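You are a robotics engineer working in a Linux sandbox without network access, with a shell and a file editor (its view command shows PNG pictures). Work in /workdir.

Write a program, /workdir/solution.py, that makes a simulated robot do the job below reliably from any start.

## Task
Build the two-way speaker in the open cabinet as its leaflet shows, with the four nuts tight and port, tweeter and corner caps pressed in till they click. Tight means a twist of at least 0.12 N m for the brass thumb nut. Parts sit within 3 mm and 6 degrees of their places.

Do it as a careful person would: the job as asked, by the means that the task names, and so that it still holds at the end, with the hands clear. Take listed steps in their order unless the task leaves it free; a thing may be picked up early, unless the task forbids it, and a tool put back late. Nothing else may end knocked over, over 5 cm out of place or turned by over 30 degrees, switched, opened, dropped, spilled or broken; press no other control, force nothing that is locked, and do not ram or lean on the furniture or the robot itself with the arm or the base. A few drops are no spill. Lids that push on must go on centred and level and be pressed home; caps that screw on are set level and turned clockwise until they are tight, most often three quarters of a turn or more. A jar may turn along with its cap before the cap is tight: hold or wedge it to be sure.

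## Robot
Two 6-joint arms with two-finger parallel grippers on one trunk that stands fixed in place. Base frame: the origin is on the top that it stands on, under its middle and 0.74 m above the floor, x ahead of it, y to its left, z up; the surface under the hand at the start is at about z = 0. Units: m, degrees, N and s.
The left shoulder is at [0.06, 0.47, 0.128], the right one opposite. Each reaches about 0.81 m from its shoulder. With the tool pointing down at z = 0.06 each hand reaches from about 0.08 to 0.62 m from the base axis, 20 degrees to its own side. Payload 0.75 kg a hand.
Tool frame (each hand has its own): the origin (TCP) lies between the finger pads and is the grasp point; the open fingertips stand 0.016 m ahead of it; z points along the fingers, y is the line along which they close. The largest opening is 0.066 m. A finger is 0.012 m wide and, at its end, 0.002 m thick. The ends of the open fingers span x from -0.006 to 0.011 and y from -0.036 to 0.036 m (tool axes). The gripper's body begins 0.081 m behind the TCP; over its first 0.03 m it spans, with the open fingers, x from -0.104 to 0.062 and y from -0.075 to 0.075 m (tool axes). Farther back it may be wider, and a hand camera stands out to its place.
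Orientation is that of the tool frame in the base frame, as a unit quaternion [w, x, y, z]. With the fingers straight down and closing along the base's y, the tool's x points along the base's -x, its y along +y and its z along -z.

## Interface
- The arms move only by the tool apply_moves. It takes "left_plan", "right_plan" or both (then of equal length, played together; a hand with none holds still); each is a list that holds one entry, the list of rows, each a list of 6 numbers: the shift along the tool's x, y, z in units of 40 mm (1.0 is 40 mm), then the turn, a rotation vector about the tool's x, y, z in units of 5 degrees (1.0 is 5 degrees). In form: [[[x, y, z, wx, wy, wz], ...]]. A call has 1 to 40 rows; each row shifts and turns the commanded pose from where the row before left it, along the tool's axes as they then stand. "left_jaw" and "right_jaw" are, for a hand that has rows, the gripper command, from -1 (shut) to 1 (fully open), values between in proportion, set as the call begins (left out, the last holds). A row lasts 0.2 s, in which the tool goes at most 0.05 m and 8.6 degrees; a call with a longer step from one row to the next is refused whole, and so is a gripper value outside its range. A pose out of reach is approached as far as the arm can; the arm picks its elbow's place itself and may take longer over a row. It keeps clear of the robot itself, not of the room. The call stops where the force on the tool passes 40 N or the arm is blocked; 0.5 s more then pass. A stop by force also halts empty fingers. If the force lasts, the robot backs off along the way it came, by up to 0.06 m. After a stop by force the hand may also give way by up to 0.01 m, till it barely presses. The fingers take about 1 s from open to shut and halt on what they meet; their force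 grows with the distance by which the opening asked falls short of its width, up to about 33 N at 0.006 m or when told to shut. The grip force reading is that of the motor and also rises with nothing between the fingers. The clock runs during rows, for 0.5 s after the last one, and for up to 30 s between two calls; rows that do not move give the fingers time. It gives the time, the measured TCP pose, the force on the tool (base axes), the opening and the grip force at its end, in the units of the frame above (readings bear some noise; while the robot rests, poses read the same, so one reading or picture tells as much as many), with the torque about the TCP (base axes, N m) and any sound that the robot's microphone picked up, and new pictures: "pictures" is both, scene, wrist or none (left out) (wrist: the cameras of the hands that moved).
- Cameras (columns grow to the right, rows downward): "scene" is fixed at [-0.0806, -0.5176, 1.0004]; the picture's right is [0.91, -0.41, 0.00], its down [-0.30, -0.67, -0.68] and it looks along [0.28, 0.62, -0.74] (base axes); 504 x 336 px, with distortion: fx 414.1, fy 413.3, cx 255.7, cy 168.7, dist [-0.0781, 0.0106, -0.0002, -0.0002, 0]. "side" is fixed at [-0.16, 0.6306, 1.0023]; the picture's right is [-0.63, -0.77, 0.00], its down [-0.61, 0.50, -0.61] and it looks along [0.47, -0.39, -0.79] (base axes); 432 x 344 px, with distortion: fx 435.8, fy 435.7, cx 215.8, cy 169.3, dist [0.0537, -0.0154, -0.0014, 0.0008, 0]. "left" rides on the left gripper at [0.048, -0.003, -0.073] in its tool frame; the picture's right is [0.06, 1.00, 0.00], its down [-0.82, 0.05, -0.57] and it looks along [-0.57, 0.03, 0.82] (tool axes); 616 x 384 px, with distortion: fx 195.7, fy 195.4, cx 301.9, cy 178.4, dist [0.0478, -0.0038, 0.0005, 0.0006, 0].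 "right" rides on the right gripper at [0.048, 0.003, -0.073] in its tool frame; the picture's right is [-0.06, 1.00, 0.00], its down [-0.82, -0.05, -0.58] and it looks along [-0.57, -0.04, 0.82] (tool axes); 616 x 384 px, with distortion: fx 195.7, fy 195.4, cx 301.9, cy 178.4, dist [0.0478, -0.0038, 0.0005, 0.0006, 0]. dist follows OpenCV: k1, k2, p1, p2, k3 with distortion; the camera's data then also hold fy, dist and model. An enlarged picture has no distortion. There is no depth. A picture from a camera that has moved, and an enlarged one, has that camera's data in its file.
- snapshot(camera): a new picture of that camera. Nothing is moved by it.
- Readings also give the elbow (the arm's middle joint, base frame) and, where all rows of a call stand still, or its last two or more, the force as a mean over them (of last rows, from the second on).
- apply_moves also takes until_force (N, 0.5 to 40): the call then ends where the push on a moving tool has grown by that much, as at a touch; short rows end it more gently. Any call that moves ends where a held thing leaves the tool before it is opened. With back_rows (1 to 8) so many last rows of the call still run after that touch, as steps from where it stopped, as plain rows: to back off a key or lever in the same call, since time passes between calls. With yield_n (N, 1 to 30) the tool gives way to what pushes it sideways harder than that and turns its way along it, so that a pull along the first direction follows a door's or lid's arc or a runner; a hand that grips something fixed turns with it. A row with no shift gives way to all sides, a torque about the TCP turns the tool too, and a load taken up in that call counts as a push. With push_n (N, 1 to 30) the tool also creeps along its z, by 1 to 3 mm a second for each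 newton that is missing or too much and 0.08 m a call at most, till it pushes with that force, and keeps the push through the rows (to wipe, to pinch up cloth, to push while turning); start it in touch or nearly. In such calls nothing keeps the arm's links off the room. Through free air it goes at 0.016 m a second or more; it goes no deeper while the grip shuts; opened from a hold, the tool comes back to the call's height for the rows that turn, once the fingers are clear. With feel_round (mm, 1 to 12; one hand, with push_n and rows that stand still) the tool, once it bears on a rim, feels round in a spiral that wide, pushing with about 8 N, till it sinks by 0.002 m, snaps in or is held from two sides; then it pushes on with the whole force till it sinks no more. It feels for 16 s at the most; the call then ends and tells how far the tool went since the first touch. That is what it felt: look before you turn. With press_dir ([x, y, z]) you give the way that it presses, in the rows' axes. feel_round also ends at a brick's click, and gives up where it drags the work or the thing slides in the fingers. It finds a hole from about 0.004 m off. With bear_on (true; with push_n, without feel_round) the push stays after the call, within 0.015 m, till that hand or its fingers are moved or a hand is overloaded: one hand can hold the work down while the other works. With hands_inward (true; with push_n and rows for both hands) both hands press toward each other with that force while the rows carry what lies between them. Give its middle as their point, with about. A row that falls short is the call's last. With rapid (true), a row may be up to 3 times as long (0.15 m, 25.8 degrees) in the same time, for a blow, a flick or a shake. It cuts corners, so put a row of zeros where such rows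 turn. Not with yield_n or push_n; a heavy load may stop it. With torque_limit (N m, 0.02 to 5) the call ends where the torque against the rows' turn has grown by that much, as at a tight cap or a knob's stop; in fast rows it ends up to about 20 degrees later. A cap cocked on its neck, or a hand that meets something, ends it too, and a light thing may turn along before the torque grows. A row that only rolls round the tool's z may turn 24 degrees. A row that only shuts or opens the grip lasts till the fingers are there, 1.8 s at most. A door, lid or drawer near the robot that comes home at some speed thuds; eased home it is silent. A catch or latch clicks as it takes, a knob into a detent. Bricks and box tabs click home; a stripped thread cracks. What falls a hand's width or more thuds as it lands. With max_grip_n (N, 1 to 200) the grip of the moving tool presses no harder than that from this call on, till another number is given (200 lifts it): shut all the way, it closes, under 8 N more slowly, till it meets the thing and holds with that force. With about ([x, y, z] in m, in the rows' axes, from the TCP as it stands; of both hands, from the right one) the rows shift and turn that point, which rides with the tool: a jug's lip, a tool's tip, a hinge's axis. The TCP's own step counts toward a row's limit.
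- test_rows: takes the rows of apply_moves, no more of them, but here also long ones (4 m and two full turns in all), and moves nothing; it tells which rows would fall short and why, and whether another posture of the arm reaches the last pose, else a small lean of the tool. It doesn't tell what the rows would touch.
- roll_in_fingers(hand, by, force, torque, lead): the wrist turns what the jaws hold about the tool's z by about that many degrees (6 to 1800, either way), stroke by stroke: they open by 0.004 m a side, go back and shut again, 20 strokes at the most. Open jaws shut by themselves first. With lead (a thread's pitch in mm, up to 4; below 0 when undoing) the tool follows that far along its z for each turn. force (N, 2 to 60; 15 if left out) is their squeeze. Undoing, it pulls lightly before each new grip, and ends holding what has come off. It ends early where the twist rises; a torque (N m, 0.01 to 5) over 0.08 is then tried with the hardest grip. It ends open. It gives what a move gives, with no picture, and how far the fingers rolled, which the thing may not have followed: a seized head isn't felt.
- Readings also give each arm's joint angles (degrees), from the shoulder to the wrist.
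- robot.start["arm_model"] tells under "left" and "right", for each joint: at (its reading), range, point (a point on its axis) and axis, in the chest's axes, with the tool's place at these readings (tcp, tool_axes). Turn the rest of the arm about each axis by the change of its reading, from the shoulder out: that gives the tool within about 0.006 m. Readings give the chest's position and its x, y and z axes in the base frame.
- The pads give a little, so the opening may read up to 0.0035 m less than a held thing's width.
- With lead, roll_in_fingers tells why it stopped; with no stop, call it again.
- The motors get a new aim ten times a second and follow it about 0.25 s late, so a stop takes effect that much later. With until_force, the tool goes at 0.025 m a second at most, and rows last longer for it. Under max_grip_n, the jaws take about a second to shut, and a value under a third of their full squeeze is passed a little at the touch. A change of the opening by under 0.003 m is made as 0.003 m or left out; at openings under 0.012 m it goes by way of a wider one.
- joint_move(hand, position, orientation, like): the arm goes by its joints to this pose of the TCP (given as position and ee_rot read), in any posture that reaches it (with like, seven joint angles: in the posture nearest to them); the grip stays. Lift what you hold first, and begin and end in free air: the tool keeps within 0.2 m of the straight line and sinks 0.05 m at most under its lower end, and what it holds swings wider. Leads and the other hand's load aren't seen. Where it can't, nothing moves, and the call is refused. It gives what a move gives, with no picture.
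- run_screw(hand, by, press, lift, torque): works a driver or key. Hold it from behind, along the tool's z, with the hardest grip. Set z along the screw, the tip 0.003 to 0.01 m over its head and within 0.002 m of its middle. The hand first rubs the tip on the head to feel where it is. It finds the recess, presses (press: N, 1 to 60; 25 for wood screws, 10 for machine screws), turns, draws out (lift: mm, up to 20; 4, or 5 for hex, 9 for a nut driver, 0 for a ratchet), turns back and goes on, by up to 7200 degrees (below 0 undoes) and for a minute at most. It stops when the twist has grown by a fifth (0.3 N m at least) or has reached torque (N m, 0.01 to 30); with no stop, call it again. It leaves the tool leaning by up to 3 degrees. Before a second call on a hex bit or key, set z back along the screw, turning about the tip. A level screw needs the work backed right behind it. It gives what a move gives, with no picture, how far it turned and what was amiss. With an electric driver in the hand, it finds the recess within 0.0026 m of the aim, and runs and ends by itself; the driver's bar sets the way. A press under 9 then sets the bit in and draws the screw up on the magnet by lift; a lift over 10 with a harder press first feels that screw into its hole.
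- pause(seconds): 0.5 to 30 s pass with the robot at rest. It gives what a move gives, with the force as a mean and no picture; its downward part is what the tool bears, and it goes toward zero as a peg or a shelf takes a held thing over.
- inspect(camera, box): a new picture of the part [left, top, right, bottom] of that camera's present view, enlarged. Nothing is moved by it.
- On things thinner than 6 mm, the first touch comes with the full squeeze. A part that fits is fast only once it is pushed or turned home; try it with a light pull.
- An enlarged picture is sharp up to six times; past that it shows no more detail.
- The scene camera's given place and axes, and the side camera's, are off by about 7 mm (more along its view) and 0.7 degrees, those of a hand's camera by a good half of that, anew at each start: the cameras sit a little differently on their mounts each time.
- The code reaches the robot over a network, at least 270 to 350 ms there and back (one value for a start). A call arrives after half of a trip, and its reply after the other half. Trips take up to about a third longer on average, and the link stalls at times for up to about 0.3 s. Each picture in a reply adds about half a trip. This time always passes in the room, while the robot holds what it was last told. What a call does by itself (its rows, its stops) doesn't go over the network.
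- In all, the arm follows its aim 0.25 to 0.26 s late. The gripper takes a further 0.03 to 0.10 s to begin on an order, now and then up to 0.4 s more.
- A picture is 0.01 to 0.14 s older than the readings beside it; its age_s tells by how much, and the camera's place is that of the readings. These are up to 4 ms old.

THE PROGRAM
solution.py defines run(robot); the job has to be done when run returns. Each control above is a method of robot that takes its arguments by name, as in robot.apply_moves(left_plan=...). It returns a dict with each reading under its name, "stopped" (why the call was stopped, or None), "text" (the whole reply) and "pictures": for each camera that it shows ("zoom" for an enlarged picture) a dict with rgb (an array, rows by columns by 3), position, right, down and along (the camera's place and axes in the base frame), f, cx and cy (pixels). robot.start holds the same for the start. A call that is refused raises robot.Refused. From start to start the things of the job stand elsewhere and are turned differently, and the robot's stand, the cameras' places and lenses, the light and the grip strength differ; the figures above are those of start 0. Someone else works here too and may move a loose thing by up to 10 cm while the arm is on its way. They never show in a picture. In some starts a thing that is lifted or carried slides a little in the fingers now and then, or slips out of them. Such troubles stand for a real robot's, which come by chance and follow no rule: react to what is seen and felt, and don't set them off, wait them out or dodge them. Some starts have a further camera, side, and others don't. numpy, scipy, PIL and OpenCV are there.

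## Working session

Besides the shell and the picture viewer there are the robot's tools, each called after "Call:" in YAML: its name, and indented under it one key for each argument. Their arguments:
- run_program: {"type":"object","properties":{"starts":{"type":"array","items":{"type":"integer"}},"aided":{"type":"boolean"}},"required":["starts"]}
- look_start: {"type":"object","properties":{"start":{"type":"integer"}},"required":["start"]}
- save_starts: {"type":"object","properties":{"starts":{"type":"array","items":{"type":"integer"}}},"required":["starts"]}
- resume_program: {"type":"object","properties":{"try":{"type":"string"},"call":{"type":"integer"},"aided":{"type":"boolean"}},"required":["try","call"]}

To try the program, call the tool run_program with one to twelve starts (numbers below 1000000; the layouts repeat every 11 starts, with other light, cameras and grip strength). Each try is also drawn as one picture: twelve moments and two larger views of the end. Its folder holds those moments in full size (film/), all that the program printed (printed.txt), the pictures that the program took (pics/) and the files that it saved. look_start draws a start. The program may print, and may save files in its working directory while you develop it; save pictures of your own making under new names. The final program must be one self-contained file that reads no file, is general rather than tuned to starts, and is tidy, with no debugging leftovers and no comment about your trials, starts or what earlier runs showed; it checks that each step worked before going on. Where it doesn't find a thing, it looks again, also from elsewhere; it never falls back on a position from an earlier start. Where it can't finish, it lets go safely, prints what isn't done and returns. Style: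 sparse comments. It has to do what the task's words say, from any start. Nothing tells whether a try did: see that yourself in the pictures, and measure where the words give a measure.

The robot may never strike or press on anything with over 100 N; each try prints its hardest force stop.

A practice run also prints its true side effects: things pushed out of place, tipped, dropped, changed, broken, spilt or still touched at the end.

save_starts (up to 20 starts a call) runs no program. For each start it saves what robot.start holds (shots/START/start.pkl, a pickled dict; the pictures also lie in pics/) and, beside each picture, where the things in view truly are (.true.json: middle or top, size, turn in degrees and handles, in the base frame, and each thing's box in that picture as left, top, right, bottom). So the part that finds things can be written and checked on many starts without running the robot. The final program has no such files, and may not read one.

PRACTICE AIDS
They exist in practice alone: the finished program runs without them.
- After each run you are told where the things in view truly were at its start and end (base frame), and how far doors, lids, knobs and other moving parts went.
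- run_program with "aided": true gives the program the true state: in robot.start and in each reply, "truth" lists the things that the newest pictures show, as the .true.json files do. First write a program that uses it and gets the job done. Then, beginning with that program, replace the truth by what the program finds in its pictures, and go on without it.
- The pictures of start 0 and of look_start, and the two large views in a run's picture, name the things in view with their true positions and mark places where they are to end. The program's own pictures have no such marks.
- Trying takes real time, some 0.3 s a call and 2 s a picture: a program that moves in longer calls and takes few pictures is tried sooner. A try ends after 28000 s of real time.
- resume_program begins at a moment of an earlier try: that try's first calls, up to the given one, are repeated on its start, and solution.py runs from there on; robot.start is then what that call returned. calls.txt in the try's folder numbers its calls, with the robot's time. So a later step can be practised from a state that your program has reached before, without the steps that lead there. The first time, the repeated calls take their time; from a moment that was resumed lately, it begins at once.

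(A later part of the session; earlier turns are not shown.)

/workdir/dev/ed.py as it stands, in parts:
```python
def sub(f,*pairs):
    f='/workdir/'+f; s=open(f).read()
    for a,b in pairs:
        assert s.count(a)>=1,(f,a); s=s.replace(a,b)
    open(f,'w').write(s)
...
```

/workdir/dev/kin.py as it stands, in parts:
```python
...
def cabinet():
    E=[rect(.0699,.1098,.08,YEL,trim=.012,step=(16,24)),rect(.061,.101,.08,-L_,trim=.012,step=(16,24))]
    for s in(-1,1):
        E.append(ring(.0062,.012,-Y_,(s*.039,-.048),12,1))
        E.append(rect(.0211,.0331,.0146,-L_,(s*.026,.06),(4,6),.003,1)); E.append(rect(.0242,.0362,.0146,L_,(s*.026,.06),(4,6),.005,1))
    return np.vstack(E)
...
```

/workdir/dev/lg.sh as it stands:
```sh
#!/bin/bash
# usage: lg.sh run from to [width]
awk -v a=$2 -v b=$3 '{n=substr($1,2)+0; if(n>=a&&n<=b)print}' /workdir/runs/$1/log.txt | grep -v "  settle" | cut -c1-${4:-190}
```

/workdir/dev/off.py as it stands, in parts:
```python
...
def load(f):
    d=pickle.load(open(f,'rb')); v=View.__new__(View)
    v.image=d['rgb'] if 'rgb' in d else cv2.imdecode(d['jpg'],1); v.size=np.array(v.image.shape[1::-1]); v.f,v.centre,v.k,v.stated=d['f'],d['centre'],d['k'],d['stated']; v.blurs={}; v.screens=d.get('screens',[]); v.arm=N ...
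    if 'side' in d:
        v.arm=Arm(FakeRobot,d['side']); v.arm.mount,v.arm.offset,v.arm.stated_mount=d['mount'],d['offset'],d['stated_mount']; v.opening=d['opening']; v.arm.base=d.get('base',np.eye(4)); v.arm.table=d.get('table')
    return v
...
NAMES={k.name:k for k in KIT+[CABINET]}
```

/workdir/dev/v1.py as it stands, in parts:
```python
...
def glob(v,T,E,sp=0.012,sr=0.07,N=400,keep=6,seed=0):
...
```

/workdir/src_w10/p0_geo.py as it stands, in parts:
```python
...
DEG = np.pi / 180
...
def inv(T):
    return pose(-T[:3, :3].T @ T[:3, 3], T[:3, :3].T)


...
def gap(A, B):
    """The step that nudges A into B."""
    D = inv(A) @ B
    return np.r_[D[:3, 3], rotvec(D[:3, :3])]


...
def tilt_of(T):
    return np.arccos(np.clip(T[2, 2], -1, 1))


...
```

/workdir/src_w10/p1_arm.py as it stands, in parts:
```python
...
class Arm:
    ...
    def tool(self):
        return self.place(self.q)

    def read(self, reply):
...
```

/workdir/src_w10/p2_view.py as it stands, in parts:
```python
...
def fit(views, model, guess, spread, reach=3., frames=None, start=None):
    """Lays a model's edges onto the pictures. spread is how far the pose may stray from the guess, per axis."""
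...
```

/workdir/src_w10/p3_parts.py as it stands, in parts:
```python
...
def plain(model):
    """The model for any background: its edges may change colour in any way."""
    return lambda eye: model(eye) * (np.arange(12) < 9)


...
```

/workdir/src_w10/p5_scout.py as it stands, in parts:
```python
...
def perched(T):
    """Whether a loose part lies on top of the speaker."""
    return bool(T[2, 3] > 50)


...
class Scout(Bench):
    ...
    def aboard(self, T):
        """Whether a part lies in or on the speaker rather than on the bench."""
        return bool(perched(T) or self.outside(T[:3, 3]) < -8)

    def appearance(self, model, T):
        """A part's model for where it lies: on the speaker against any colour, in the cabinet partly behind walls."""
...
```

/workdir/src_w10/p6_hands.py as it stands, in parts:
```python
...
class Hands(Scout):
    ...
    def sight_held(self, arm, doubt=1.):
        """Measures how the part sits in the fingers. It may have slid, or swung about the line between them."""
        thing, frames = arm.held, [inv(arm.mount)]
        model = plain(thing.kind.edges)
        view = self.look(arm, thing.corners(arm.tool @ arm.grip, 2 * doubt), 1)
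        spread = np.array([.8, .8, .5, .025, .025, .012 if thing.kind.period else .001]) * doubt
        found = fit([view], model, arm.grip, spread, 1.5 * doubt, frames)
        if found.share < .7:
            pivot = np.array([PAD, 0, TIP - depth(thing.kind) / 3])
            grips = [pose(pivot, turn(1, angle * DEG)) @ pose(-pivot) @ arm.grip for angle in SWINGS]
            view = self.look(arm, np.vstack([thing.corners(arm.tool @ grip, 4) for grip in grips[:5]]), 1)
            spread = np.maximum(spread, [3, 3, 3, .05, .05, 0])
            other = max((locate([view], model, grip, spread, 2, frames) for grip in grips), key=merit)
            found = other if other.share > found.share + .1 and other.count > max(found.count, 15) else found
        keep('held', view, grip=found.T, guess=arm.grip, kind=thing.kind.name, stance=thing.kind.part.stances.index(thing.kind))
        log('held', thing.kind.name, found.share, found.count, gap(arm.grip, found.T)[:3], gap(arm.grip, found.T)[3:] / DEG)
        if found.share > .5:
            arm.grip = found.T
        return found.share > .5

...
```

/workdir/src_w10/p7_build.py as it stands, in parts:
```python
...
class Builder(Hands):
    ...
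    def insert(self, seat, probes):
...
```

```bash
cd /workdir && cat src/p3_parts.py
```

```text
# ---------------------------------------------------------------- the parts

# An edge is a row: point, tangent, inward direction, and the colour change on going inward (zero: any change).
ANY = np.zeros(3)
LIGHTER = np.array([.33, .34, .33])
YELLOWER = np.array([.9, .3, -1.2])
REDDER = np.array([1., -.3, -.8])
GREENER = np.array([-1., 1., -.3])

PINS = [(x, y) for y in (-100., 100.) for x in (-60., 60.)]
STUDS = [(x, y - 40) for y in (-38., 38.) for x in (-38., 38.)]
WOOFER_HOLE, TWEETER_HOLE, PORT_HOLE = (0., -40.), (-28., 62.), (32., 62.)
FRONT = 88.8


def segment(a, b, inward, tint, count):
    a, b = np.array(a, float), np.array(b, float)
    points = a + (np.arange(count)[:, None] + .5) / count * (b - a)
    return np.c_[points, np.tile(np.r_[unit(b - a), inward, tint], (count, 1))]


def rim(shape, z, tint, at=(0, 0), count=32, trim=0.):
    """The edge of a level disc (shape is its radius) or rectangle (its half sides)."""
    if np.isscalar(shape):
        angles = np.arange(count) * 2 * np.pi / count
        out = np.c_[np.cos(angles), np.sin(angles), np.zeros(count)]
        edges = np.c_[shape * out, np.cross(UP, out), -out, np.tile(tint, (count, 1))]
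    else:
        x, y = shape
        across = max(int(count * x / (x + y) / 2), 3)
        edges = np.vstack([segment((trim - x, s * y, 0), (x - trim, s * y, 0), (0, -s, 0), tint, across)
                           for s in (-1, 1)] +
                          [segment((s * x, trim - y, 0), (s * x, y - trim, 0), (-s, 0, 0), tint,
                                   max(count // 2 - across, 3)) for s in (-1, 1)])
    edges[:, :3] += (*at, z)
    return edges


def facing(edges, eye):
    """Whether the outer side of the upright wall at each edge is turned to the eye."""
    return ((eye - edges[:, :3]) * edges[:, 6:9]).sum(1) < 0


def flanks(radius, bottom, top, eye, tint, at=(0, 0), count=5):
    """The two sides of an upright cylinder's outline."""
    to_eye = eye[:2] - at
    if norm(to_eye) < radius + .35 * abs(eye[2] - top) * min(1, 3 / (top - bottom)):
        return np.zeros((0, 12))
    angles = np.arctan2(to_eye[1], to_eye[0]) + np.array([-1, 1]) * np.arccos(radius / norm(to_eye))
    return np.vstack([segment((*(at + radius * out), bottom), (*(at + radius * out), top), (*-out, 0), tint, count)
                      for out in np.c_[np.cos(angles), np.sin(angles)]])


def solid(shape, bottom, top, eye, tint, at=(0, 0), count=32, trim=0., crease=False):
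    """The outline of a disc or box, and if asked the crease between its top and its sides."""
    upper, lower = rim(shape, top, tint, at, count, trim), rim(shape, bottom, tint, at, count, trim)
    near = facing(upper, eye)
    upper[near, 9:12] = ANY
    edges = [upper if crease else upper[~near], lower[near]]
    if np.isscalar(shape) and top - bottom > 4:
        edges.append(flanks(shape, bottom, top, eye, tint, at, 3))
    return np.vstack(edges)


def rounded(shape, height, radius, eye, tint):
    """The outline of a box with rounded edges. Short upright edges are left out: shadows blur them."""
    middle, half = UP * height / 2, np.r_[shape, height / 2] - radius
    axes, edges = np.diag(half), []
    for k, i, j in [(0, 1, 2), (1, 2, 0)] + [(2, 0, 1)] * (height > 35):
        for a, b in ((-1, -1), (-1, 1), (1, -1), (1, 1)):
            if (a * (eye - middle)[i] > half[i]) != (b * (eye - middle)[j] > half[j]):
                centre, along = middle + a * axes[i] + b * axes[j], axes[k] * (1 - 1 / half[k])
                edges.append(segment(centre - along, centre + along, ANY, tint, int(9 + half[k] / 4)))
    edges = np.vstack(edges)
    inward = unit(np.cross(edges[:, 3:6], eye - edges[:, :3]))
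    inward *= np.sign((inward * (middle - edges[:, :3])).sum(1))[:, None]
    edges[:, :3] -= radius * inward
    edges[:, 6:9] = inward
    return edges


def covered(edges, eye, shape, z, at=(0, 0)):
    """Whether the sight line to each edge passes through a level disc or rectangle above it."""
    points = edges[:, :3]
    hit = points[:, :2] + (eye - points)[:, :2] * (z - points[:, 2:]) / (eye[2] - points[:, 2:]) - at
    inside = norm(hit) < shape if np.isscalar(shape) else (abs(hit) < shape).all(1)
    return inside & (points[:, 2] < z)


def beside(edges, eye, shape, z, at=(0, 0)):
    return edges[~covered(edges, eye, shape, z, at)]


def bore(radius, bottom, top, eye, tint, at=(0, 0), count=32):
    """The outline of what is seen through a hole."""
    upper, lower = rim(radius, top, tint, at, count), rim(radius, bottom, tint, at, count)
    return np.vstack([upper[facing(upper, eye)], lower[covered(lower, eye, radius - .1, top, at)]])


def finger_edges(opening):
    def model(eye):
        edges = []
        for side in (-1, 1):
            half = opening / 2
            edges += [segment((8.23, side * (half + 1.53), 16), (15.4, side * (half + 17.5), -20), (-1, 0, 0),
                              -LIGHTER, 16),
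                      segment((8.23, side * (half - .07), 16), (-1.8, side * (half - .07), 16), (0, side, 0),
                              -LIGHTER, 8),
                      segment((-1.8, side * (half - .07), 16), (-16.04, side * (half + 3.93), -24), (0, side, 0),
                              -LIGHTER, 16)]
        return np.vstack(edges)
    model.past_fingers = False
    return model


def cabinet_edges(eye):
    inner = []
    for side in (-1, 1):
        inner += [rim(6.2, 12, -YELLOWER, (side * 39, -48), 12),
                  rim((21.1, 33.1), 14.6, -LIGHTER, (side * 26, 60), 20, 3),
                  rim((24.2, 36.2), 14.6, LIGHTER, (side * 26, 60), 20, 5)]
    inner = np.vstack(inner)
    return np.vstack([rim((69.9, 109.8), 80, YELLOWER, count=80, trim=12),
                      rim((61., 101.), 80, -LIGHTER, count=80, trim=12), inner[covered(inner, eye, (60, 100), 80)]])


def baffle_edges(eye):
    holes = [(40., WOOFER_HOLE, 48), (17.5, TWEETER_HOLE, 24), (16.4, PORT_HOLE, 24)]
    return np.vstack([solid((70., 110.), 0, 8, eye, -YELLOWER, count=72, trim=4)] +
                     [bore(radius, 0, 8, eye, YELLOWER, at, count) for radius, at, count in holes])


def board_edges(eye):
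    plate = np.vstack([solid((46., 28.), 0, 1.6, eye, GREENER, count=64, trim=2)] +
                      [bore(3.26, 0, 1.6, eye, -GREENER, (x, 0), 12) for x in (-39, 39)])
    return np.vstack([beside(beside(plate, eye, 18, 24.5), eye, 18, 13), solid(17., 22.65, 24.5, eye, ANY)])


def foam(shape, height):
    return lambda eye: rounded(shape, height, 2.5, eye, .5 * LIGHTER - .6 * YELLOWER)


def batten(shape, height):
    return lambda eye: rounded(shape, height, 2.3, eye, REDDER)


def tweeter_edges(eye):
    lower = rim(24.95, 15.5, ANY)
    return np.vstack([rim(24.95, 22.5, -YELLOWER), lower[facing(lower, eye)], rim(14.85, 23.5, -LIGHTER)])


def port_edges(eye):
    tube = np.vstack([solid(15.7, 1, 37, eye, -LIGHTER), flanks(15.7, 4, 24, eye, -LIGHTER)])
    throat = rim(13.4, 44.2, YELLOWER)
    return np.vstack([rim(20.93, 48.1, -YELLOWER), beside(tube, eye, 22, 40), throat[~facing(throat, eye)]])


def woofer_edges(eye):
    return np.vstack([beside(rim((46.9, 46.9), 45, ANY, count=64, trim=2), eye, 42.5, 49),
                      solid(41.75, 45, 49, eye, -LIGHTER), beside(rim(32.6, 45.2, YELLOWER), eye, 12, 52)] +
                     [rim(3.33, 45, ANY, (x, y + 40), 12) for x, y in STUDS])


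def washer_edges(eye):
    return np.vstack([solid(8., 0, 5, eye, REDDER, crease=True), rim(3.3, 5, -LIGHTER, count=12)])


def nut_edges(eye):
    return np.vstack([solid(10.6, 3.2, 12, eye, .7 * YELLOWER + .4 * LIGHTER, crease=True),
                      rim(2.8, 12, -LIGHTER, count=12)])


def cap_edges(eye):
    return solid(9., 0, 12.1, eye, -YELLOWER)


def stud_edges(eye):
    centre, angles = UP * 105.5, np.linspace(-1.3, 1.3, 14)[:, None]
    side = unit(np.cross(UP, eye))
    out = np.cos(angles) * unit(np.cross(eye - centre, side)) + np.sin(angles) * side
    tip = np.c_[centre + 2.5 * out, unit(np.cross(eye - centre, out)), -out, np.zeros((14, 3))]
    return np.vstack([tip, flanks(2.5, 97, 105.5, eye, ANY, count=9)])


def pin_edges(eye):
    shoulder = rim(3., 94.8, ANY, count=20)
    return np.vstack([rim(1.7, 97, ANY, count=16), shoulder[~facing(shoulder, eye)], flanks(3., 89, 94.8, eye, ANY)])


def plain(model):
    """The model for any background: its edges may change colour in any way."""
    return lambda eye: model(eye) * (np.arange(12) < 9)


def moved(model, T):
    """The model of something that stands at T."""
    def placed(eye):
        edges = model(app(inv(T), eye))
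        return np.c_[app(T, edges[:, :3]), edges[:, 3:6] @ T[:3, :3].T, edges[:, 6:9] @ T[:3, :3].T, edges[:, 9:]]
    return placed


def stacked(cylinders, rings, tint):
    """The model, from any side, of cylinders (radius, bottom, top) on one axis with rings (radius, z) as edges."""
    circles = np.vstack([rim(radius, z, ANY, count=int(12 * np.sqrt(radius))) for radius, z in rings])

    def depth(points, eye):
        ray, nearest = points - eye, np.full(len(points), np.inf)
        a, b = (ray[:, :2] ** 2).sum(1) + 1e-9, ray[:, :2] @ eye[:2]
        for radius, bottom, top in cylinders:
            root = b * b - a * (eye[:2] @ eye[:2] - radius ** 2)
            wall = (np.outer([-1, 1], np.sqrt(abs(root))) - b) / a
            ends = np.sort(np.outer([bottom - eye[2], top - eye[2]], 1 / (ray[:, 2] + 1e-9)), 0)
            enter, leave = np.maximum(wall[0], ends[0]), np.minimum(wall[1], ends[1])
            nearest = np.where((root > 0) & (enter < leave), np.minimum(nearest, enter), nearest)
        return (nearest - 1) * norm(ray)

    def model(eye):
        edges = np.vstack([circles] + [flanks(radius + .02, bottom, top, eye, ANY, count=int(2 + (top - bottom) / 3))
                                       for radius, bottom, top in cylinders])
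        edges = edges[depth(edges[:, :3], eye) > -.5]
        side = unit(np.cross(edges[:, 3:6], eye - edges[:, :3]))
        this, that = (np.isfinite(depth(edges[:, :3] + by * side, eye)) for by in (.7, -.7))
        edges[:, 6:9] = np.where(this[:, None], side, -side)
        edges[this != that, 9:12] = tint
        return edges
    return model


class Kind:
    """shape is a radius or two half sides. It looks the same after a turn by period (0: after any turn).

    The fingertips take it at hold, closing along that frame's y on a part of it that is width wide."""

    def __init__(self, name, shape, height, edges=None, period=0., count=0, hold=None, width=0.):
        self.name, self.shape, self.height, self.edges, self.period = name, shape, height, edges, period
        self.count, self.hold, self.width = count, hold, width
        self.part, self.stances, self.body, self.righted, self.likeness = self, [self], np.eye(4), None, edges

    def turns(self, fine=15 * DEG):
        return np.arange(0, 2 * np.pi - 1e-6, self.period or fine)

    def spins(self, fine=15 * DEG):
        """The turns of the hand at which it can be taken."""
        return self.turns(fine) if self.period <= np.pi else np.array([0, np.pi])

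    def may_lie(self, body, shape, height, edges, period, hold, width):
        """Adds a way to lie after a fall. Tipping its +x side up brings the part to the stance added before."""
        stance = Kind(self.name, shape, height, edges, period, 0, pose(hold), width)
        stance.part, stance.body, stance.righted = self, body, self.stances[-1]
        self.stances.append(stance)

    def may_roll(self, cylinders, rings, tint, *stances):
        """A round part may lie on its side or its head. A stance is a lean, a height to hold at and a width."""
        self.likeness = stacked(cylinders, rings, tint)
        corners = np.array([(side * radius, 0, z) for radius, *ends in cylinders for z in ends for side in (-1, 1)])
        for lean, along, width in stances:
            R, on_side = turn(1, lean * DEG), lean < 180
            low, high = (corners @ R.T).min(0), (corners @ R.T).max(0)
            body = pose((-(low[0] + high[0]) / 2, 0, -low[2]), R)
            self.may_lie(body, ((high[0] - low[0]) / 2, self.shape) if on_side else self.shape, high[2] - low[2],
                         moved(self.likeness, body), 2 * np.pi * on_side,
                         app(body, (0, 0, along)) - 2.5 * on_side * UP, width)

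    def may_topple(self, box, first, second):
        """A box may stand on an end, or lie on its third face. first and second are the holds for these."""
        (x, y), z = self.shape, self.height / 2
        middle = pose(-z * UP)
        self.may_lie(pose(x * UP, turn(1, np.pi / 2)) @ middle, (z, y), 2 * x, box((z, y), 2 * x), np.pi, first, 2 * y)
        self.may_lie(pose(y * UP, turn(1, np.pi / 2) @ turn(2, np.pi / 2) @ turn(1, np.pi / 2)) @ middle, (x, z), 2 * y,
                     box((x, z), 2 * y), np.pi, second, 2 * z)


CABINET = Kind("cabinet", (70, 110), 97, cabinet_edges, 2 * np.pi)
BAFFLE = Kind("baffle", (70, 110), 28, baffle_edges, 2 * np.pi, 1, flat(-17, 21.9, 1.6, 15.35 * DEG), 48.3)
WOOFER = Kind("woofer", (47, 47), 56, woofer_edges, np.pi / 2, 1, flat(0, 0, 36), 20)
BOARD = Kind("crossover", (46, 28), 25, board_edges, np.pi, 1, flat(0, 0, 16), 34)
BLOCK = Kind("damping block", (32, 20), 30, foam((32, 20), 30), np.pi, 2, flat(0, 0, 22.5), 40)
BRACE = Kind("brace", (60.5, 6), 30, batten((60.5, 6), 30), np.pi, 1, flat(-16, 0, 5), 12)
TWEETER = Kind("tweeter", 25., 27, tweeter_edges, 0, 1, flat(0, 0, 17), 50)
PORT = Kind("port", 21., 48, port_edges, 0, 1, flat(0, 0, 42), 42)
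NUT = Kind("thumb nut", 10.6, 12, nut_edges, 0, 4, flat(0, 0, 5), 21.2)
WASHER = Kind("washer", 8., 5, washer_edges, 0, 4, flat(0, 0, 1.2), 16)
CAP = Kind("corner cap", 9., 13, cap_edges, 0, 4, flat(0, 0, 4.5), 18)
KIT = [BAFFLE, WOOFER, BOARD, BLOCK, BRACE, TWEETER, PORT, NUT, WASHER, CAP]

BLOCK.may_topple(foam, (4, 0, 50), (14, 0, 26))
BRACE.may_topple(batten, (3, 0, 92), (34, 0, 5))
TWEETER.may_roll([(15.2, 0, 1.5), (16.7, 1.5, 15.5), (25, 15.5, 22.5), (8, 22.5, 28.5)],
                 [(15.2, 0), (25, 15.5), (25, 22.5), (14.85, 23)],
                 -YELLOWER, (57, 16.5, 50), (90, 10, 33.4), (180, 10, 33.4))
PORT.may_roll([(15.7, 0, 40), (21, 40, 48)], [(15.7, 0), (13.4, 0), (21, 40), (21, 48)],
              -LIGHTER, (82.5, 41.5, 42), (180, 14, 31.4))
NUT.may_roll([(5.9, 0, 3.2), (10.6, 3.2, 12)], [(5.9, 0), (3.5, 0), (2.8, .45), (10.6, 3.2), (10.6, 12), (2.8, 12)],
             .7 * YELLOWER + .4 * LIGHTER, (90, 5.6, 21.2), (180, 7.6, 21.2))
CAP.may_roll([(9, 0, 12.3)], [(9, 0), (4.15, 0), (3.05, .45), (9, 12.3)], -YELLOWER, (90, 5.3, 18), (180, 7.6, 18))


class Thing:
    def __init__(self, kind, T, view=None):
        self.kind, self.T, self.view = kind, T, view
        self.height, self.failed, self.examined = kind.height, [], False

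    def corners(self, T=None, margin=0.):
        """Points round its foot and its top."""
        shape = np.add(self.kind.shape, margin)
        ring = rim(shape, 0, ANY, count=8)[:, :2] * 1.08 if np.isscalar(shape) else \
            np.array([(x, y) for x in (-1, 0, 1) for y in (-1, 0, 1) if x or y]) * shape
        return app(self.T if T is None else T, [(x, y, z) for z in (0, self.height) for x, y in ring])

    def distance(self, points):
        local, shape = app(inv(self.T), points), self.kind.shape
        if np.isscalar(shape):
            aside = norm(local[..., :2]) - shape
        else:
            beyond = abs(local[..., :2]) - shape
            aside = norm(np.maximum(beyond, 0)) + np.minimum(beyond.max(-1), 0)
        above = np.maximum(local[..., 2] - self.height, -local[..., 2])
        return np.hypot(np.maximum(aside, 0), np.maximum(above, 0)) + np.minimum(np.maximum(aside, above), 0)
```

```bash
cd /workdir && cat dev/show.py dev/off.py dev/devlog.py
```

```text
# usage: show.py cols scale run:call[,call...]   draws kept views with their fits
exec(open('/workdir/dev/off.py').read())
RAW=os.environ.get('RAW')
def overlay(f,sc=1):
    v=load(f); d=v.d; nm=os.path.basename(f)[:-4]
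    k=NAMES[d['kind']].stances[d.get('stance',0)] if 'kind' in d else None
    if RAW: im=cv2.resize(v.image[:,:,::-1].copy(),None,fx=sc,fy=sc)
    elif 'held' in nm: im=draw(v,d['grip'],k.edges,frame=inv(v.arm.mount),sc=sc)
    elif 'speaker' in nm:
        B=Builder(FakeRobot); B.fitted=[Thing(NAMES[n],T) for n,T in d['fitted']]; im=draw(v,d['T'],B.speaker_edges,sc=sc)
    elif 'post' in d: im=draw(v,d['T'],globals()[d['post']],sc=sc)
    elif 'kind' in d: im=draw(v,d['T'],k.likeness if 'examine' in nm else k.edges,sc=sc)
    else: im=cv2.resize(v.image[:,:,::-1].copy(),None,fx=sc,fy=sc)
    cv2.putText(im,f.split('/')[-3][4:]+' '+nm,(4,14),0,.5,(0,255,255),1); return im
if __name__=='__main__':
    fs=[]
    for arg in sys.argv[3:]:
        run,calls=arg.split(':'); run=glob.glob(f'/workdir/runs/{run}')[0]
        for c in calls.split(','): fs+=sorted(glob.glob(f'{run}/k/{int(c):04d}_*'))
    tile([overlay(f) for f in fs],int(sys.argv[1]),float(sys.argv[2]))
# offline harness: loads the src parts and rebuilds views from kept pickles
import sys,glob,pickle,os,time
for f in sorted(glob.glob('/workdir/src/p*.py')): exec(compile(open(f).read(),f,'exec'))
np.set_printoptions(precision=2,suppress=True,linewidth=200)
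def log(*a): pass
def keep(*a,**k): pass
class FakeRobot: start=pickle.load(open('/workdir/shots/0/start.pkl','rb'))
def load(f):
    d=pickle.load(open(f,'rb')); v=View.__new__(View)
    v.image=d['rgb'] if 'rgb' in d else cv2.imdecode(d['jpg'],1); v.size=np.array(v.image.shape[1::-1]); v.f,v.centre,v.k,v.stated=d['f'],d['centre'],d['k'],d['stated']; v.blurs={}; v.screens=d.get('screens',[]); v.arm=None; v.d=d
    if 'side' in d:
        v.arm=Arm(FakeRobot,d['side']); v.arm.mount,v.arm.offset,v.arm.stated_mount=d['mount'],d['offset'],d['stated_mount']; v.opening=d['opening']; v.arm.base=d.get('base',np.eye(4)); v.arm.table=d.get('table')
    return v
def draw(v,T,model,im=None,sc=1,col=(0,0,255),frame=None):
    if im is None: im=cv2.resize(v.image[:,:,::-1].copy(),None,fx=sc,fy=sc,interpolation=cv2.INTER_CUBIC)
    C=(inv(v.eye) if frame is None else frame)@T; E=visible_edges(v,C,model)
    for p in v.project(app(C,E[:,:3])): cv2.circle(im,(int((p[0]+.5)*sc*16-8),int((p[1]+.5)*sc*16-8)),16,col,-1,cv2.LINE_AA,4)
    return im
def tile(ims,nc,sc=1,out='/tmp/m.png'):
    h=max(i.shape[0] for i in ims); w=max(i.shape[1] for i in ims); M=np.zeros((-(-len(ims)//nc)*h,nc*w,3),np.uint8)
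    for k,i in enumerate(ims): M[k//nc*h:k//nc*h+i.shape[0],k%nc*w:k%nc*w+i.shape[1]]=i
    cv2.imwrite(out,cv2.resize(M,None,fx=sc,fy=sc,interpolation=cv2.INTER_AREA))
KINDS={'cabinet':CABINET,'board':BOARD,'block':BLOCK,'brace':BRACE,'baffle':BAFFLE,'tweeter':TWEETER,'tube':PORT,'woofer':WOOFER,'washer':WASHER,'nut':NUT,'cap':CAP}
SURVEYS=['/workdir/runs/009_start7']+[f'/workdir/runs/010_start{k}' for k in(0,3,5,6,8,9)]
def truths(tr):
    return [Thing(KINDS[t['name'].split()[-1]],flat(t['centre'][0]*1000,t['centre'][1]*1000,12 if 'baffle' in t['name'] else 0,t['yaw']*DEG)) for t in tr if t['name'].split()[-1] in KINDS]

NAMES={k.name:k for k in KIT+[CABINET]}


import pickle, time, traceback, os
np.set_printoptions(precision=2, suppress=True, linewidth=200)
_LOG = open('log.txt', 'a')
_T0 = time.time()
_N = dict(keep=0, calls=0, t=0.)
def log(*a):
    print('[%d %.0fs]' % (_N['calls'], _N['t']), *[round(float(v), 2) if isinstance(v, (float, np.floating)) else v for v in a], file=_LOG, flush=True)
def keep(name, view, **more):
    a = view.arm
    d = dict(jpg=cv2.imencode('.png', view.image)[1], f=view.f, centre=view.centre, k=view.k, stated=view.stated, eye=view.eye, screens=view.screens, **more)
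    if a: d.update(side=a.side, opening=view.opening, mount=a.mount, offset=a.offset, base=a.base, stated_mount=a.stated_mount, table=a.table)
    os.makedirs('k', exist_ok=True)
    pickle.dump(d, open('k/%04d_%s.pkl' % (_N['calls'], name), 'wb'))
class Spy:
    def __init__(self, robot): self._r = robot; self.start = robot.start; self.Refused = robot.Refused
    def __getattr__(self, name):
        def call(**k):
            r = getattr(self._r, name)(**k); _N['calls'] += 1; _N['t'] = r.get('time', _N['t'])
            extra = {key: v for key, v in r.items() if not key.startswith(('left', 'right', 'chest')) and not key.startswith(('stopped in', 'stops so')) and key not in ('time', 'pictures', 'text', 'truth') and v}
            if extra: log('  ~', name, str(extra)[:400])
            return r
        return call
def save_state(B, tag):
    arms = {a.side: dict(base=a.base, offset=a.offset, mount=a.mount, stated_mount=a.stated_mount, command=a.command, table=a.table, grip=a.grip, held=a.held and a.held.kind.name, mount_samples=a.mount_samples[:8]) for a in (B.left, B.right)}
    os.makedirs('st', exist_ok=True)
    pickle.dump(dict(arms=arms, leaflet=B.leaflet.__dict__, things=[(t.kind.name, t.T) for t in B.things], fitted=[(t.kind.name, t.T) for t in B.fitted], scene_error=B.scene_error, rests=[t.T for t in B.rests], calls=_N['calls'], pics=B.robot.start['pictures']), open('st/%04d_%s.pkl' % (_N['calls'], tag), 'wb'))
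    log('=== state', tag, 'wall', round(time.time() - _T0))
def load_state(B, f):
    d = pickle.load(open(f, 'rb')); names = {k.name: k for k in KIT + [CABINET]}
    for a in (B.left, B.right):
        s = d['arms'][a.side]; a.__dict__.update(s); a.held = s['held'] and Thing(names[s['held']], np.eye(4))
    B.leaflet.__dict__.update(d['leaflet']); B.things = [Thing(names[n], T) for n, T in d['things']]; B.cabinet = B.things[0]
    B.fitted = [Thing(names[n], T) for n, T in d['fitted']]; B.scene_error = d.get('scene_error'); B.rests = [Thing(BAFFLE, T) for T in d.get('rests', [])]; B.cabinet.height = 110 if B.has(BAFFLE) else 97; _N['calls'] = d['calls']
def resumed(robot, f):
    f = __import__('glob').glob('/workdir/runs/' + f)[0]
    start = dict(robot.pause(seconds=.5)); start['pictures'] = pickle.load(open(f, 'rb'))['pics']; robot.start = start
    B = Builder(robot); load_state(B, f); _N['calls'] += 1
    return B
real_run = run
def run(robot):
    try: main(Spy(robot))
    except Exception: log(traceback.format_exc()[-900:]); print('EXC')
```

```bash
cd /workdir && cat > /tmp/h1.py <<'E'
exec(open('/workdir/dev/off.py').read())
from multiprocessing import Pool
def one(f):
    v=load(f); d=v.d
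    if d['kind'] not in ('damping block','crossover') or d['side']!='left' or d.get('stance',0): return
    n=int(os.path.basename(f)[:4]); sp=[g for g in sorted(glob.glob(os.path.dirname(f)+'/*_speaker.pkl')) if int(os.path.basename(g)[:4])<n]
    sp=[g for g in sp[-3:] if 'side' in pickle.load(open(g,'rb'))]
    if not sp: return
    B=Builder(FakeRobot); B.cabinet.T=pickle.load(open(sp[-1],'rb'))['T']
    T=v.tool@d['guess']
    if not B.aboard(T) or perched(T): return
    k=NAMES[d['kind']]; frames=[inv(v.arm.mount)]
    out=[]
    for model in (plain(k.edges),B.appearance(plain(k.edges),T)):
        r=fit([v],model,d['guess'],np.array([.8,.8,.5,.025,.025,.012]),1.5,frames)
        out.append((r.share,r.count,tilt_of(inv(d['guess'])@r.T)/DEG,gap(d['guess'],r.T)[2]))
    return f[14:],d['kind'],T[2,3],out,tilt_of(inv(d['guess'])@d['grip'])/DEG
fs=sorted(glob.glob('/workdir/runs/0[34][361]_*/k/0[0-3]*_held.pkl'))
R=[r for r in Pool(8).map(one,fs) if r]
print(len(R))
for f,k,z,o,t in R:
    if o[0][0]<.75 or o[1][0]<.75 or t>3: print(f,k,round(z),np.array(o[0]),np.array(o[1]),round(t,1))
for k in ('damping block','crossover'):
    A=np.array([o for f,kk,z,o,t in R if kk==k]); print(k,A.mean(0),np.percentile(A,5,axis=0))
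E
time python3 /tmp/h1.py
```

```text
223
033_start73/k/0081_held.pkl crossover 15 [ 0.73 61.    0.16 -0.01] [ 0.73 61.    0.16 -0.01] 0.2
033_start73/k/0191_held.pkl damping block 28 [ 0.67 31.    1.3   0.5 ] [ 0.67 31.    1.3   0.5 ] 0.7
033_start74/k/0105_held.pkl crossover 14 [ 0.72 60.    0.18  0.01] [ 0.72 60.    0.18  0.01] 0.2
033_start75/k/0075_held.pkl crossover 30 [ 0.7  61.    0.23  0.05] [ 0.7  61.    0.23  0.05] 0.2
033_start76/k/0087_held.pkl crossover 14 [ 0.74 65.    0.66  0.18] [ 0.74 65.    0.66  0.18] 0.7
033_start77/k/0075_held.pkl crossover 30 [ 0.73 63.    0.19 -0.05] [ 0.73 63.    0.19 -0.05] 0.2
033_start77/k/0081_held.pkl crossover 14 [ 0.74 66.    0.51 -0.06] [ 0.74 66.    0.51 -0.06] 0.5
033_start79/k/0099_held.pkl crossover 16 [ 0.72 64.    0.32 -0.04] [ 0.72 64.    0.32 -0.04] 0.3
033_start80/k/0123_held.pkl crossover 30 [ 0.74 59.    0.13 -0.03] [ 0.74 59.    0.13 -0.03] 0.1
033_start80/k/0129_held.pkl crossover 15 [ 0.69 53.    0.3  -0.08] [ 0.69 53.    0.3  -0.08] 0.3
033_start81/k/0112_held.pkl crossover 31 [ 0.73 62.    0.05 -0.05] [ 0.73 62.    0.05 -0.05] 0.1
036_start83/k/0081_held.pkl crossover 31 [ 0.66 58.    0.19 -0.02] [ 0.66 58.    0.19 -0.02] 0.2
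036_start83/k/0090_held.pkl crossover 16 [ 0.72 63.    0.04  0.09] [ 0.72 63.    0.04  0.09] 0.0
036_start85/k/0105_held.pkl crossover 16 [ 0.74 64.    0.35 -0.03] [ 0.74 64.    0.35 -0.03] 0.3
036_start85/k/0136_held.pkl damping block 11 [ 0.67 31.    0.1  -0.06] [ 0.94 29.    0.03 -0.04] 11.7
036_start85/k/0156_held.pkl damping block 12 [ 0.7  32.    0.29 -0.02] [ 0.9  28.    0.2  -0.15] 0.7
036_start86/k/0109_held.pkl crossover 15 [ 0.75 62.    0.59 -0.02] [ 0.75 62.    0.59 -0.02] 0.6
036_start87/k/0084_held.pkl crossover 15 [ 0.74 62.    0.13  0.01] [ 0.74 62.    0.13  0.01] 0.1
036_start89/k/0076_held.pkl crossover 30 [ 0.64 52.    0.31  0.01] [ 0.64 52.    0.31  0.01] 0.3
036_start89/k/0082_held.pkl crossover 15 [ 0.71 58.    0.51  0.05] [ 0.71 58.    0.51  0.05] 0.5
036_start90/k/0102_held.pkl crossover 15 [ 0.68 57.    0.2   0.09] [ 0.68 57.    0.2   0.09] 0.2
036_start91/k/0111_held.pkl crossover 14 [ 0.73 63.    0.03  0.  ] [ 0.73 63.    0.03  0.  ] 0.0
036_start93/k/0075_held.pkl crossover 31 [ 0.73 59.    0.37 -0.06] [ 0.73 59.    0.37 -0.06] 0.4
036_start93/k/0087_held.pkl crossover 16 [ 0.7  57.    0.06 -0.05] [ 0.7  57.    0.06 -0.05] 0.1
041_start100/k/0073_held.pkl crossover 31 [ 0.75 62.    0.13 -0.21] [ 0.75 62.    0.13 -0.21] 0.1
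041_start100/k/0086_held.pkl crossover 16 [ 0.55 46.    0.66 -0.04] [ 0.55 46.    0.66 -0.04] 0.7
041_start100/k/0118_held.pkl damping block 12 [ 0.61 28.    0.7  -0.17] [ 0.83 25.    0.84 -0.18] 16.5
041_start100/k/0159_held.pkl damping block 12 [ 0.67 32.    1.08 -0.25] [ 0.88 29.    0.98 -0.19] 6.3
041_start100/k/0175_held.pkl damping block 12 [ 0.69 33.    0.99 -0.07] [ 0.9  28.    0.98 -0.08] 5.9
041_start100/k/0185_held.pkl damping block 27 [ 0.56 27.    1.19  0.12] [ 0.69 22.    0.49  0.01] 6.5
041_start100/k/0236_held.pkl damping block 12 [ 0.63 29.    1.19 -0.35] [ 0.87 27.    0.38 -0.05] 16.9
041_start100/k/0252_held.pkl damping block 12 [ 0.61 28.    0.17  0.03] [ 0.83 25.    0.35 -0.06] 11.8
041_start100/k/0300_held.pkl damping block 12 [ 0.64 29.    0.29  0.12] [ 0.88 28.    0.1   0.03] 0.5
041_start100/k/0356_held.pkl damping block 12 [ 0.7  32.    0.67 -0.4 ] [ 0.97 28.    0.36 -0.19] 0.1
041_start103/k/0085_held.pkl crossover 16 [ 0.66 56.    0.32  0.07] [ 0.66 56.    0.32  0.07] 0.2
041_start104/k/0075_held.pkl crossover 31 [ 0.73 59.    0.21 -0.01] [ 0.73 59.    0.21 -0.01] 0.2
041_start96/k/0140_held.pkl damping block 12 [ 0.72 33.    0.06 -0.03] [ 1.   32.    0.09 -0.03] 0.1
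041_start96/k/0200_held.pkl damping block 12 [ 0.7  33.    0.25 -0.09] [ 0.97 32.    0.25 -0.08] 0.2
041_start97/k/0087_held.pkl crossover 16 [ 0.74 64.    0.17  0.  ] [ 0.74 64.    0.17  0.  ] 0.2
041_start98/k/0151_held.pkl damping block 42 [ 0.32 15.    0.93 -0.09] [ 0.32 15.    0.93 -0.09] 0.5
damping block [[ 0.94 44.04  0.37 -0.01]
 [ 0.96 42.17  0.34 -0.02]] [[ 0.67 31.65  0.07 -0.16]
 [ 0.85 28.    0.07 -0.18]]
crossover [[ 0.76 64.13  0.23 -0.02]
 [ 0.76 64.13  0.23 -0.02]] [[ 0.67 56.4   0.03 -0.11]
 [ 0.67 56.4   0.03 -0.11]]
real	0m12.337s
user	0m13.421s
sys	0m1.839s
```

```bash
cd /workdir && python3 - <<'E'
import sys; sys.path.insert(0,'dev')
from ed import *
sub('src/p6_hands.py',("        model = plain(thing.kind.edges)\n","        model = self.appearance(plain(thing.kind.edges), arm.tool @ arm.grip)\n"))
E
grep -n "self.appearance" src/*.py | cut -c1-150; bash dev/lg.sh 041_start104 170 200 260; sed -n '178,190p' runs/041_start104/calls.txt | cut -c1-250
```

```text
src/p5_scout.py:251:        found = max((locate([view], self.appearance(stance.likeness, T), T, spread) for T in guesses), key=merit)
src/p5_scout.py:257:        model = self.appearance(thing.kind.edges, thing.T)
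src/p6_hands.py:201:        model = self.appearance(plain(thing.kind.edges), arm.tool @ arm.grip)
src/p7_build.py:254:        model = self.appearance(plain(kind.edges), self.cabinet.T @ guess)
[172 368s] held damping block 0.98 45 [-0.07 -0.01  0.04] [-0.1   0.28 -0.03]
[173 368s] speaker 0.81 0.9 25 [0.35 1.13 0.  ] [ 0.   -0.   -0.06]
[180 382s] lower -0.4 [ 0.48 -0.29  0.61] [1.2, -1.7, 4.3] 38.9
[181 382s] held damping block 0.96 44 [ 0.05  0.   -0.04] [ 0.01  0.14 -0.04]
[182 384s] lower -2.0 [ 0.55 -0.15  2.18] [-1.4, 1.4, 5.7] 38.9
[184 387s]   ~ apply_moves {'stopped': 'stopped in row 1 (left hand): the force on the tool passed its limit at 40 N (the readings are from after the stop); the commanded pose is now the measured one'}
[186 389s] speaker 0.97 1.0 35 [ 1.05 -0.29 -0.01] [-0.   -0.   -0.41]
[187 389s] seat both 0.97 [ 0.81  1.09 -0.01] 0.98 [ 0.85  0.89 -0.15]
[187 389s] seat damping block 0.97 56 [ 0.81  1.09 -0.01] [-0.  0.  0.]
[187 389s] === state block wall 402
[189 397s] sight brace 1.0 64 [ 0.95 -0.09  0.48]
[196 411s] take brace left spin 0.0 pitch 0.0 skew 0.0 cant 0.0 room 41.28 miss 1.0 high 0.83
[197 412s] shut 10.8 33.0
[200 415s] held brace 1.0 53 [-0.24  0.15  0.86] [-0.43  0.33  0.58]
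178 377.8 s apply_moves
179 379.3 s apply_moves
180 382.2 s apply_moves
181 382.6 s inspect
182 384.1 s apply_moves
183 385.5 s apply_moves
184 386.8 s apply_moves
185 388.9 s apply_moves
186 389.2 s snapshot
187 389.8 s inspect
188 397.0 s apply_moves
189 397.4 s inspect
190 398.9 s apply_moves
```

```bash
cd /workdir && grep -n "not in\|=== state" runs/041_start94/log.txt | cut -c1-80 | head -30; cat src/p1_arm.py
```

```text
36:[59 140s] === state survey wall 213
53:[87 200s] === state crossover wall 257
81:[143 300s] === state block wall 333
107:[195 397s] === state block wall 407
121:[223 445s] not in
135:[249 486s] not in
152:[280 530s] === state brace wall 539
172:[316 588s] === state baffle wall 593
206:[386 721s] === state tweeter wall 741
238:[450 838s] === state port wall 887
259:[488 899s] === state woofer wall 947
277:[520 951s] === state washer wall 1027
292:[551 1006s] not in
300:[568 1032s] not in
311:[586 1056s] === state washer wall 1175
331:[624 1119s] === state washer wall 1255
352:[670 1209s] not in
359:[684 1230s] not in
367:[701 1256s] not in
375:[718 1283s] not in
397:[761 1351s] === state washer wall 1566
440:[851 1523s] === state nut wall 2064
475:[925 1672s] === state nut wall 2495
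518:[1016 1858s] === state nut wall 2855
563:[1113 2048s] === state nut wall 3092
594:[1177 2156s] === state cap wall 3180
617:[1220 2226s] === state cap wall 3255
642:[1269 2307s] === state cap wall 3328
672:[1326 2401s] === state cap wall 3425

# ---------------------------------------------------------------- arm

UPPER_ARM = np.array([59.55, 0., 300.])
FOREARM, HAND = 300., 200.
JOINT_RANGE = np.array([[-172, -100, 14, -100, 12, -172], [172, 67, 172, 100, 123, 172]]) * DEG
STIFFNESS = np.array([43., 265., 227., 10., 37., 10.]) * 1000
FULL_OPENING = 66.
TIP = 16.


def camera_pose(picture):
    U, _, V = np.linalg.svd(np.array([picture["right"], picture["down"], picture["along"]]).T)
    return pose(np.array(picture["position"]) * 1000, U @ V)


class Arm:
    """One arm. Poses are true ones: the readings corrected by the calibrated base and joint offsets."""

    def __init__(self, robot, side):
        self.robot, self.side = robot, side
        self.sign = 1 if side == "left" else -1
        self.shoulder = np.array([60., 470. * self.sign, 128.])
        self.base, self.offset = np.eye(4), np.zeros(6)
        self.mount_samples = []
        self.sounds = ""
        self.read(robot.start)
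        self.mount = self.stated_mount.copy()
        self.command = self.q.copy()
        self.held, self.grip, self.table = None, None, None

    def chain(self, q):
        """Tool pose and Jacobian."""
        m = self.sign
        R1 = turn(2, -m * q[0])
        R2 = R1 @ turn(1, q[1])
        R3 = R2 @ turn(1, q[2])
        R4 = R3 @ turn(2, -m * q[3])
        R5 = R4 @ turn(1, q[4])
        elbow = self.shoulder + R2 @ UPPER_ARM
        wrist = elbow + FOREARM * R3[:, 2]
        tcp = wrist + HAND * R5[:, 2]
        axes = np.array([-m * UP, R1[:, 1], R1[:, 1], -m * R3[:, 2], R4[:, 1], -m * R5[:, 2]])
        levers = tcp - np.array([self.shoulder, self.shoulder, elbow, wrist, wrist, wrist])
        return pose(tcp, R5 @ turn(2, -m * q[5])), np.r_[np.cross(axes, levers).T, axes.T]

    def angles(self, T):
        w = T[:3, 3] - HAND * T[:3, 2] - self.shoulder
        upper, crook = norm(UPPER_ARM), np.arctan2(UPPER_ARM[0], UPPER_ARM[2])
        bend = np.arccos(np.clip((w @ w - upper ** 2 - FOREARM ** 2) / (2 * upper * FOREARM), -1, 1))
        swing = np.arctan2(w[1], w[0])
        lift = np.arctan2(norm(w[:2]), w[2]) - np.arctan2(FOREARM * np.sin(bend), upper + FOREARM * np.cos(bend))
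        M = (turn(2, swing) @ turn(1, lift + bend)).T @ T[:3, :3]
        return np.array([-self.sign * swing, lift - crook, bend + crook, -self.sign * np.arctan2(M[1, 2], M[0, 2]),
                         np.arccos(np.clip(M[2, 2], -1, 1)), -self.sign * np.arctan2(M[2, 1], -M[2, 0])])

    def joints(self, T):
        return self.angles(inv(self.base) @ T) - self.offset

    def place(self, q):
        return self.base @ self.chain(q + self.offset)[0]

    def reaches(self, T, spare=0.):
        q = self.joints(T)
        stretched = min(q[2], q[2] + self.offset[2]) < 22 * DEG + spare
        return not stretched and bool(((q > JOINT_RANGE[0] + spare) & (q < JOINT_RANGE[1] - spare)).all())

    def bearing(self, point):
        return np.arctan2(point[1] - self.shoulder[1], point[0] - self.shoulder[0])

    @property
    def tool(self):
        return self.place(self.q)

    def read(self, reply):
        q = np.array(reply[self.side + "_joint angles"])[[0, 1, 3, 4, 5, 6]] * DEG
        w, x, y, z = reply[self.side + "_ee_rot"]
        seen = pose(np.array(reply[self.side + "_position"]) * 1000, Rotation.from_quat([x, y, z, w]).as_matrix())
        T, J = self.chain(q)
        miss = np.r_[seen[:3, 3] - T[:3, 3], rotvec(seen[:3, :3] @ T[:3, :3].T)]
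        weight = 1 / np.array([.12] * 3 + [.06 * DEG] * 3)
        self.q = q + np.linalg.lstsq(np.r_[J * weight[:, None], np.eye(6) / (.045 * DEG)],
                                     np.r_[miss * weight, np.zeros(6)], rcond=None)[0]
        self.opening = reply[self.side + "_opening"] * 1000
        self.reply = reply
        self.sounds += str(reply.get("heard") or "")
        if self.side in reply["pictures"]:
            self.mount_samples.append(inv(self.chain(self.q)[0]) @ camera_pose(reply["pictures"][self.side]))
            first = self.mount_samples[0]
            self.stated_mount = nudged(first, np.mean([gap(first, M) for M in self.mount_samples], 0))

    def play(self, q):
        """Friction makes each joint trail its command: the middle and half the width of that lag."""
        far = (norm(self.chain(q)[0][:2, 3] - self.shoulder[:2]) - 350) / 100
        return (np.array([0, -.545 - .41 * far, .07 + .175 * far, 0, -.1 * far, 0]) * DEG,
                np.array([.14, .85 + .18 * far, .39, .16, .22, .17]) * DEG)

    def resync(self):
        self.command = self.q + self.play(self.q)[0]

    def send(self, commands, opening=None, **options):
        """Plays joint commands, one row each. Returns why the robot stopped, if it did."""
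        rows, before = [], self.chain(self.command)[0]
        for previous, command in zip([self.command] + commands, commands):
            step = gap(before, self.chain(command)[0])
            parts = int(max(norm(step[:3]) / 46, norm(step[3:]) / (8 * DEG))) + 1
            for k in range(1, parts + 1):
                after = self.chain(previous + (command - previous) * k / parts)[0]
                step = gap(before, after)
                rows.append(np.round(np.r_[step[:3] / 40, step[3:] / (5 * DEG)], 6).tolist())
                before = after
        if opening is not None:
            options[self.side + "_jaw"] = float(np.clip(2 * opening / FULL_OPENING - 1, -1, 1))
        self.command = commands[-1]
        return self.run_rows(rows, options)

    def run_rows(self, rows, options):
        for k in range(0, len(rows), 40):
            self.read(self.robot.apply_moves(**{self.side + "_plan": [rows[k:k + 40]]}, **options))
            if self.reply["stopped"]:
                self.resync()
                if self.held and "left the tool" in self.reply["stopped"]:
                    raise Setback(f"the {self.held.kind.name} slipped out of the fingers")
                return self.reply["stopped"]
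        return None

    def drive(self, path, rest=0, free=True, **options):
        """Follows joint positions, taking up the play wherever a joint turns back."""
        start, at, command = self.q.copy(), self.q.copy(), self.command.copy()
        way, commands = np.zeros(6), []
        for q in path:
            moves = abs(q - at) > .04 * DEG
            way[moves] = np.sign(q - at)[moves]
            at[moves] = q[moves]
            middle, half = self.play(q)
            command = np.where(way != 0, at + middle + way * half, command)
            commands.append(command)
        stopped = self.send(commands + [command] * rest, **options)
        if free and not stopped:
            middle, half = self.play(self.q)
            lag = np.clip(self.command - self.q, middle - half, middle + half)
            moved = (way != 0) & (abs(self.q - start) > .12 * DEG)
            self.command = self.q + np.where(moved, middle + way * half, lag)
        return stopped

    def along(self, poses, **options):
        return self.drive([self.joints(T) for T in poses], **options)

    def line(self, goal, pace=15., **options):
        return self.along(between(self.tool, goal, pace), **options)

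    def settle(self, goal, point=(0, 0, TIP), within=.6, drop=5., tries=4):
        """Brings a point that rides with the tool to its place. Returns the sideways miss.

        The joints follow best while they keep their direction, so every trim is part of a slow descent."""
        for attempt in range(tries):
            for height, pace in ((drop, 5.), (drop * .45, .9), (0, .8)):
                if self.line(shifted(goal, height * UP), pace, rest=1):
                    return np.inf
            miss = app(goal, point) - app(self.tool, point)
            log('  settle', miss, (self.q - self.joints(goal)) / DEG, self.q / DEG)
            if norm(miss[:2]) < within * (1 + .2 * attempt) and abs(miss[2]) < 2:
                break
            drop = min(drop, 4.)
        return norm(miss[:2])

    def press(self, force, rows=6, rest=2):
        """Bears straight down with about that many newtons more than now."""
        J = self.chain(self.q + self.offset)[1]
        extra = J[:3].T @ (-force * UP) / STIFFNESS
        return self.send([self.command + extra * min(k / rows, 1) for k in range(1, rows + rest + 1)])

    def roll(self, angle, pace, **options):
        """Turns the last joint alone, clockwise as seen from behind the hand, by at most pace in a row."""
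        count = int(abs(angle) / pace) + 1
        rows = [[0, 0, 0, 0, 0, float(angle / count / (5 * DEG))]] * count
        self.command = self.command - [0, 0, 0, 0, 0, self.sign * angle]
        return self.run_rows(rows, options)

    def relax(self):
        """Takes the load off whatever the hand bears on."""
        neutral = self.q + self.play(self.q)[0]
        self.send([self.command + (neutral - self.command) * k / 3 for k in (1, 2, 3)])

    def jaws(self, opening, **options):
        return self.send([self.command], opening=opening, **options)


def between(A, B, pace):
    """Poses on the straight way from A to B, at most pace mm apart."""
    spin = rotvec(A[:3, :3].T @ B[:3, :3])
    count = int(max(norm(B[:3, 3] - A[:3, 3]) / pace, norm(spin) / (min(pace / 3, 6) * DEG))) + 1
    return [pose(A[:3, 3] + (B[:3, 3] - A[:3, 3]) * k / count, A[:3, :3] @ rot(spin * k / count))
            for k in range(1, count + 1)]
```

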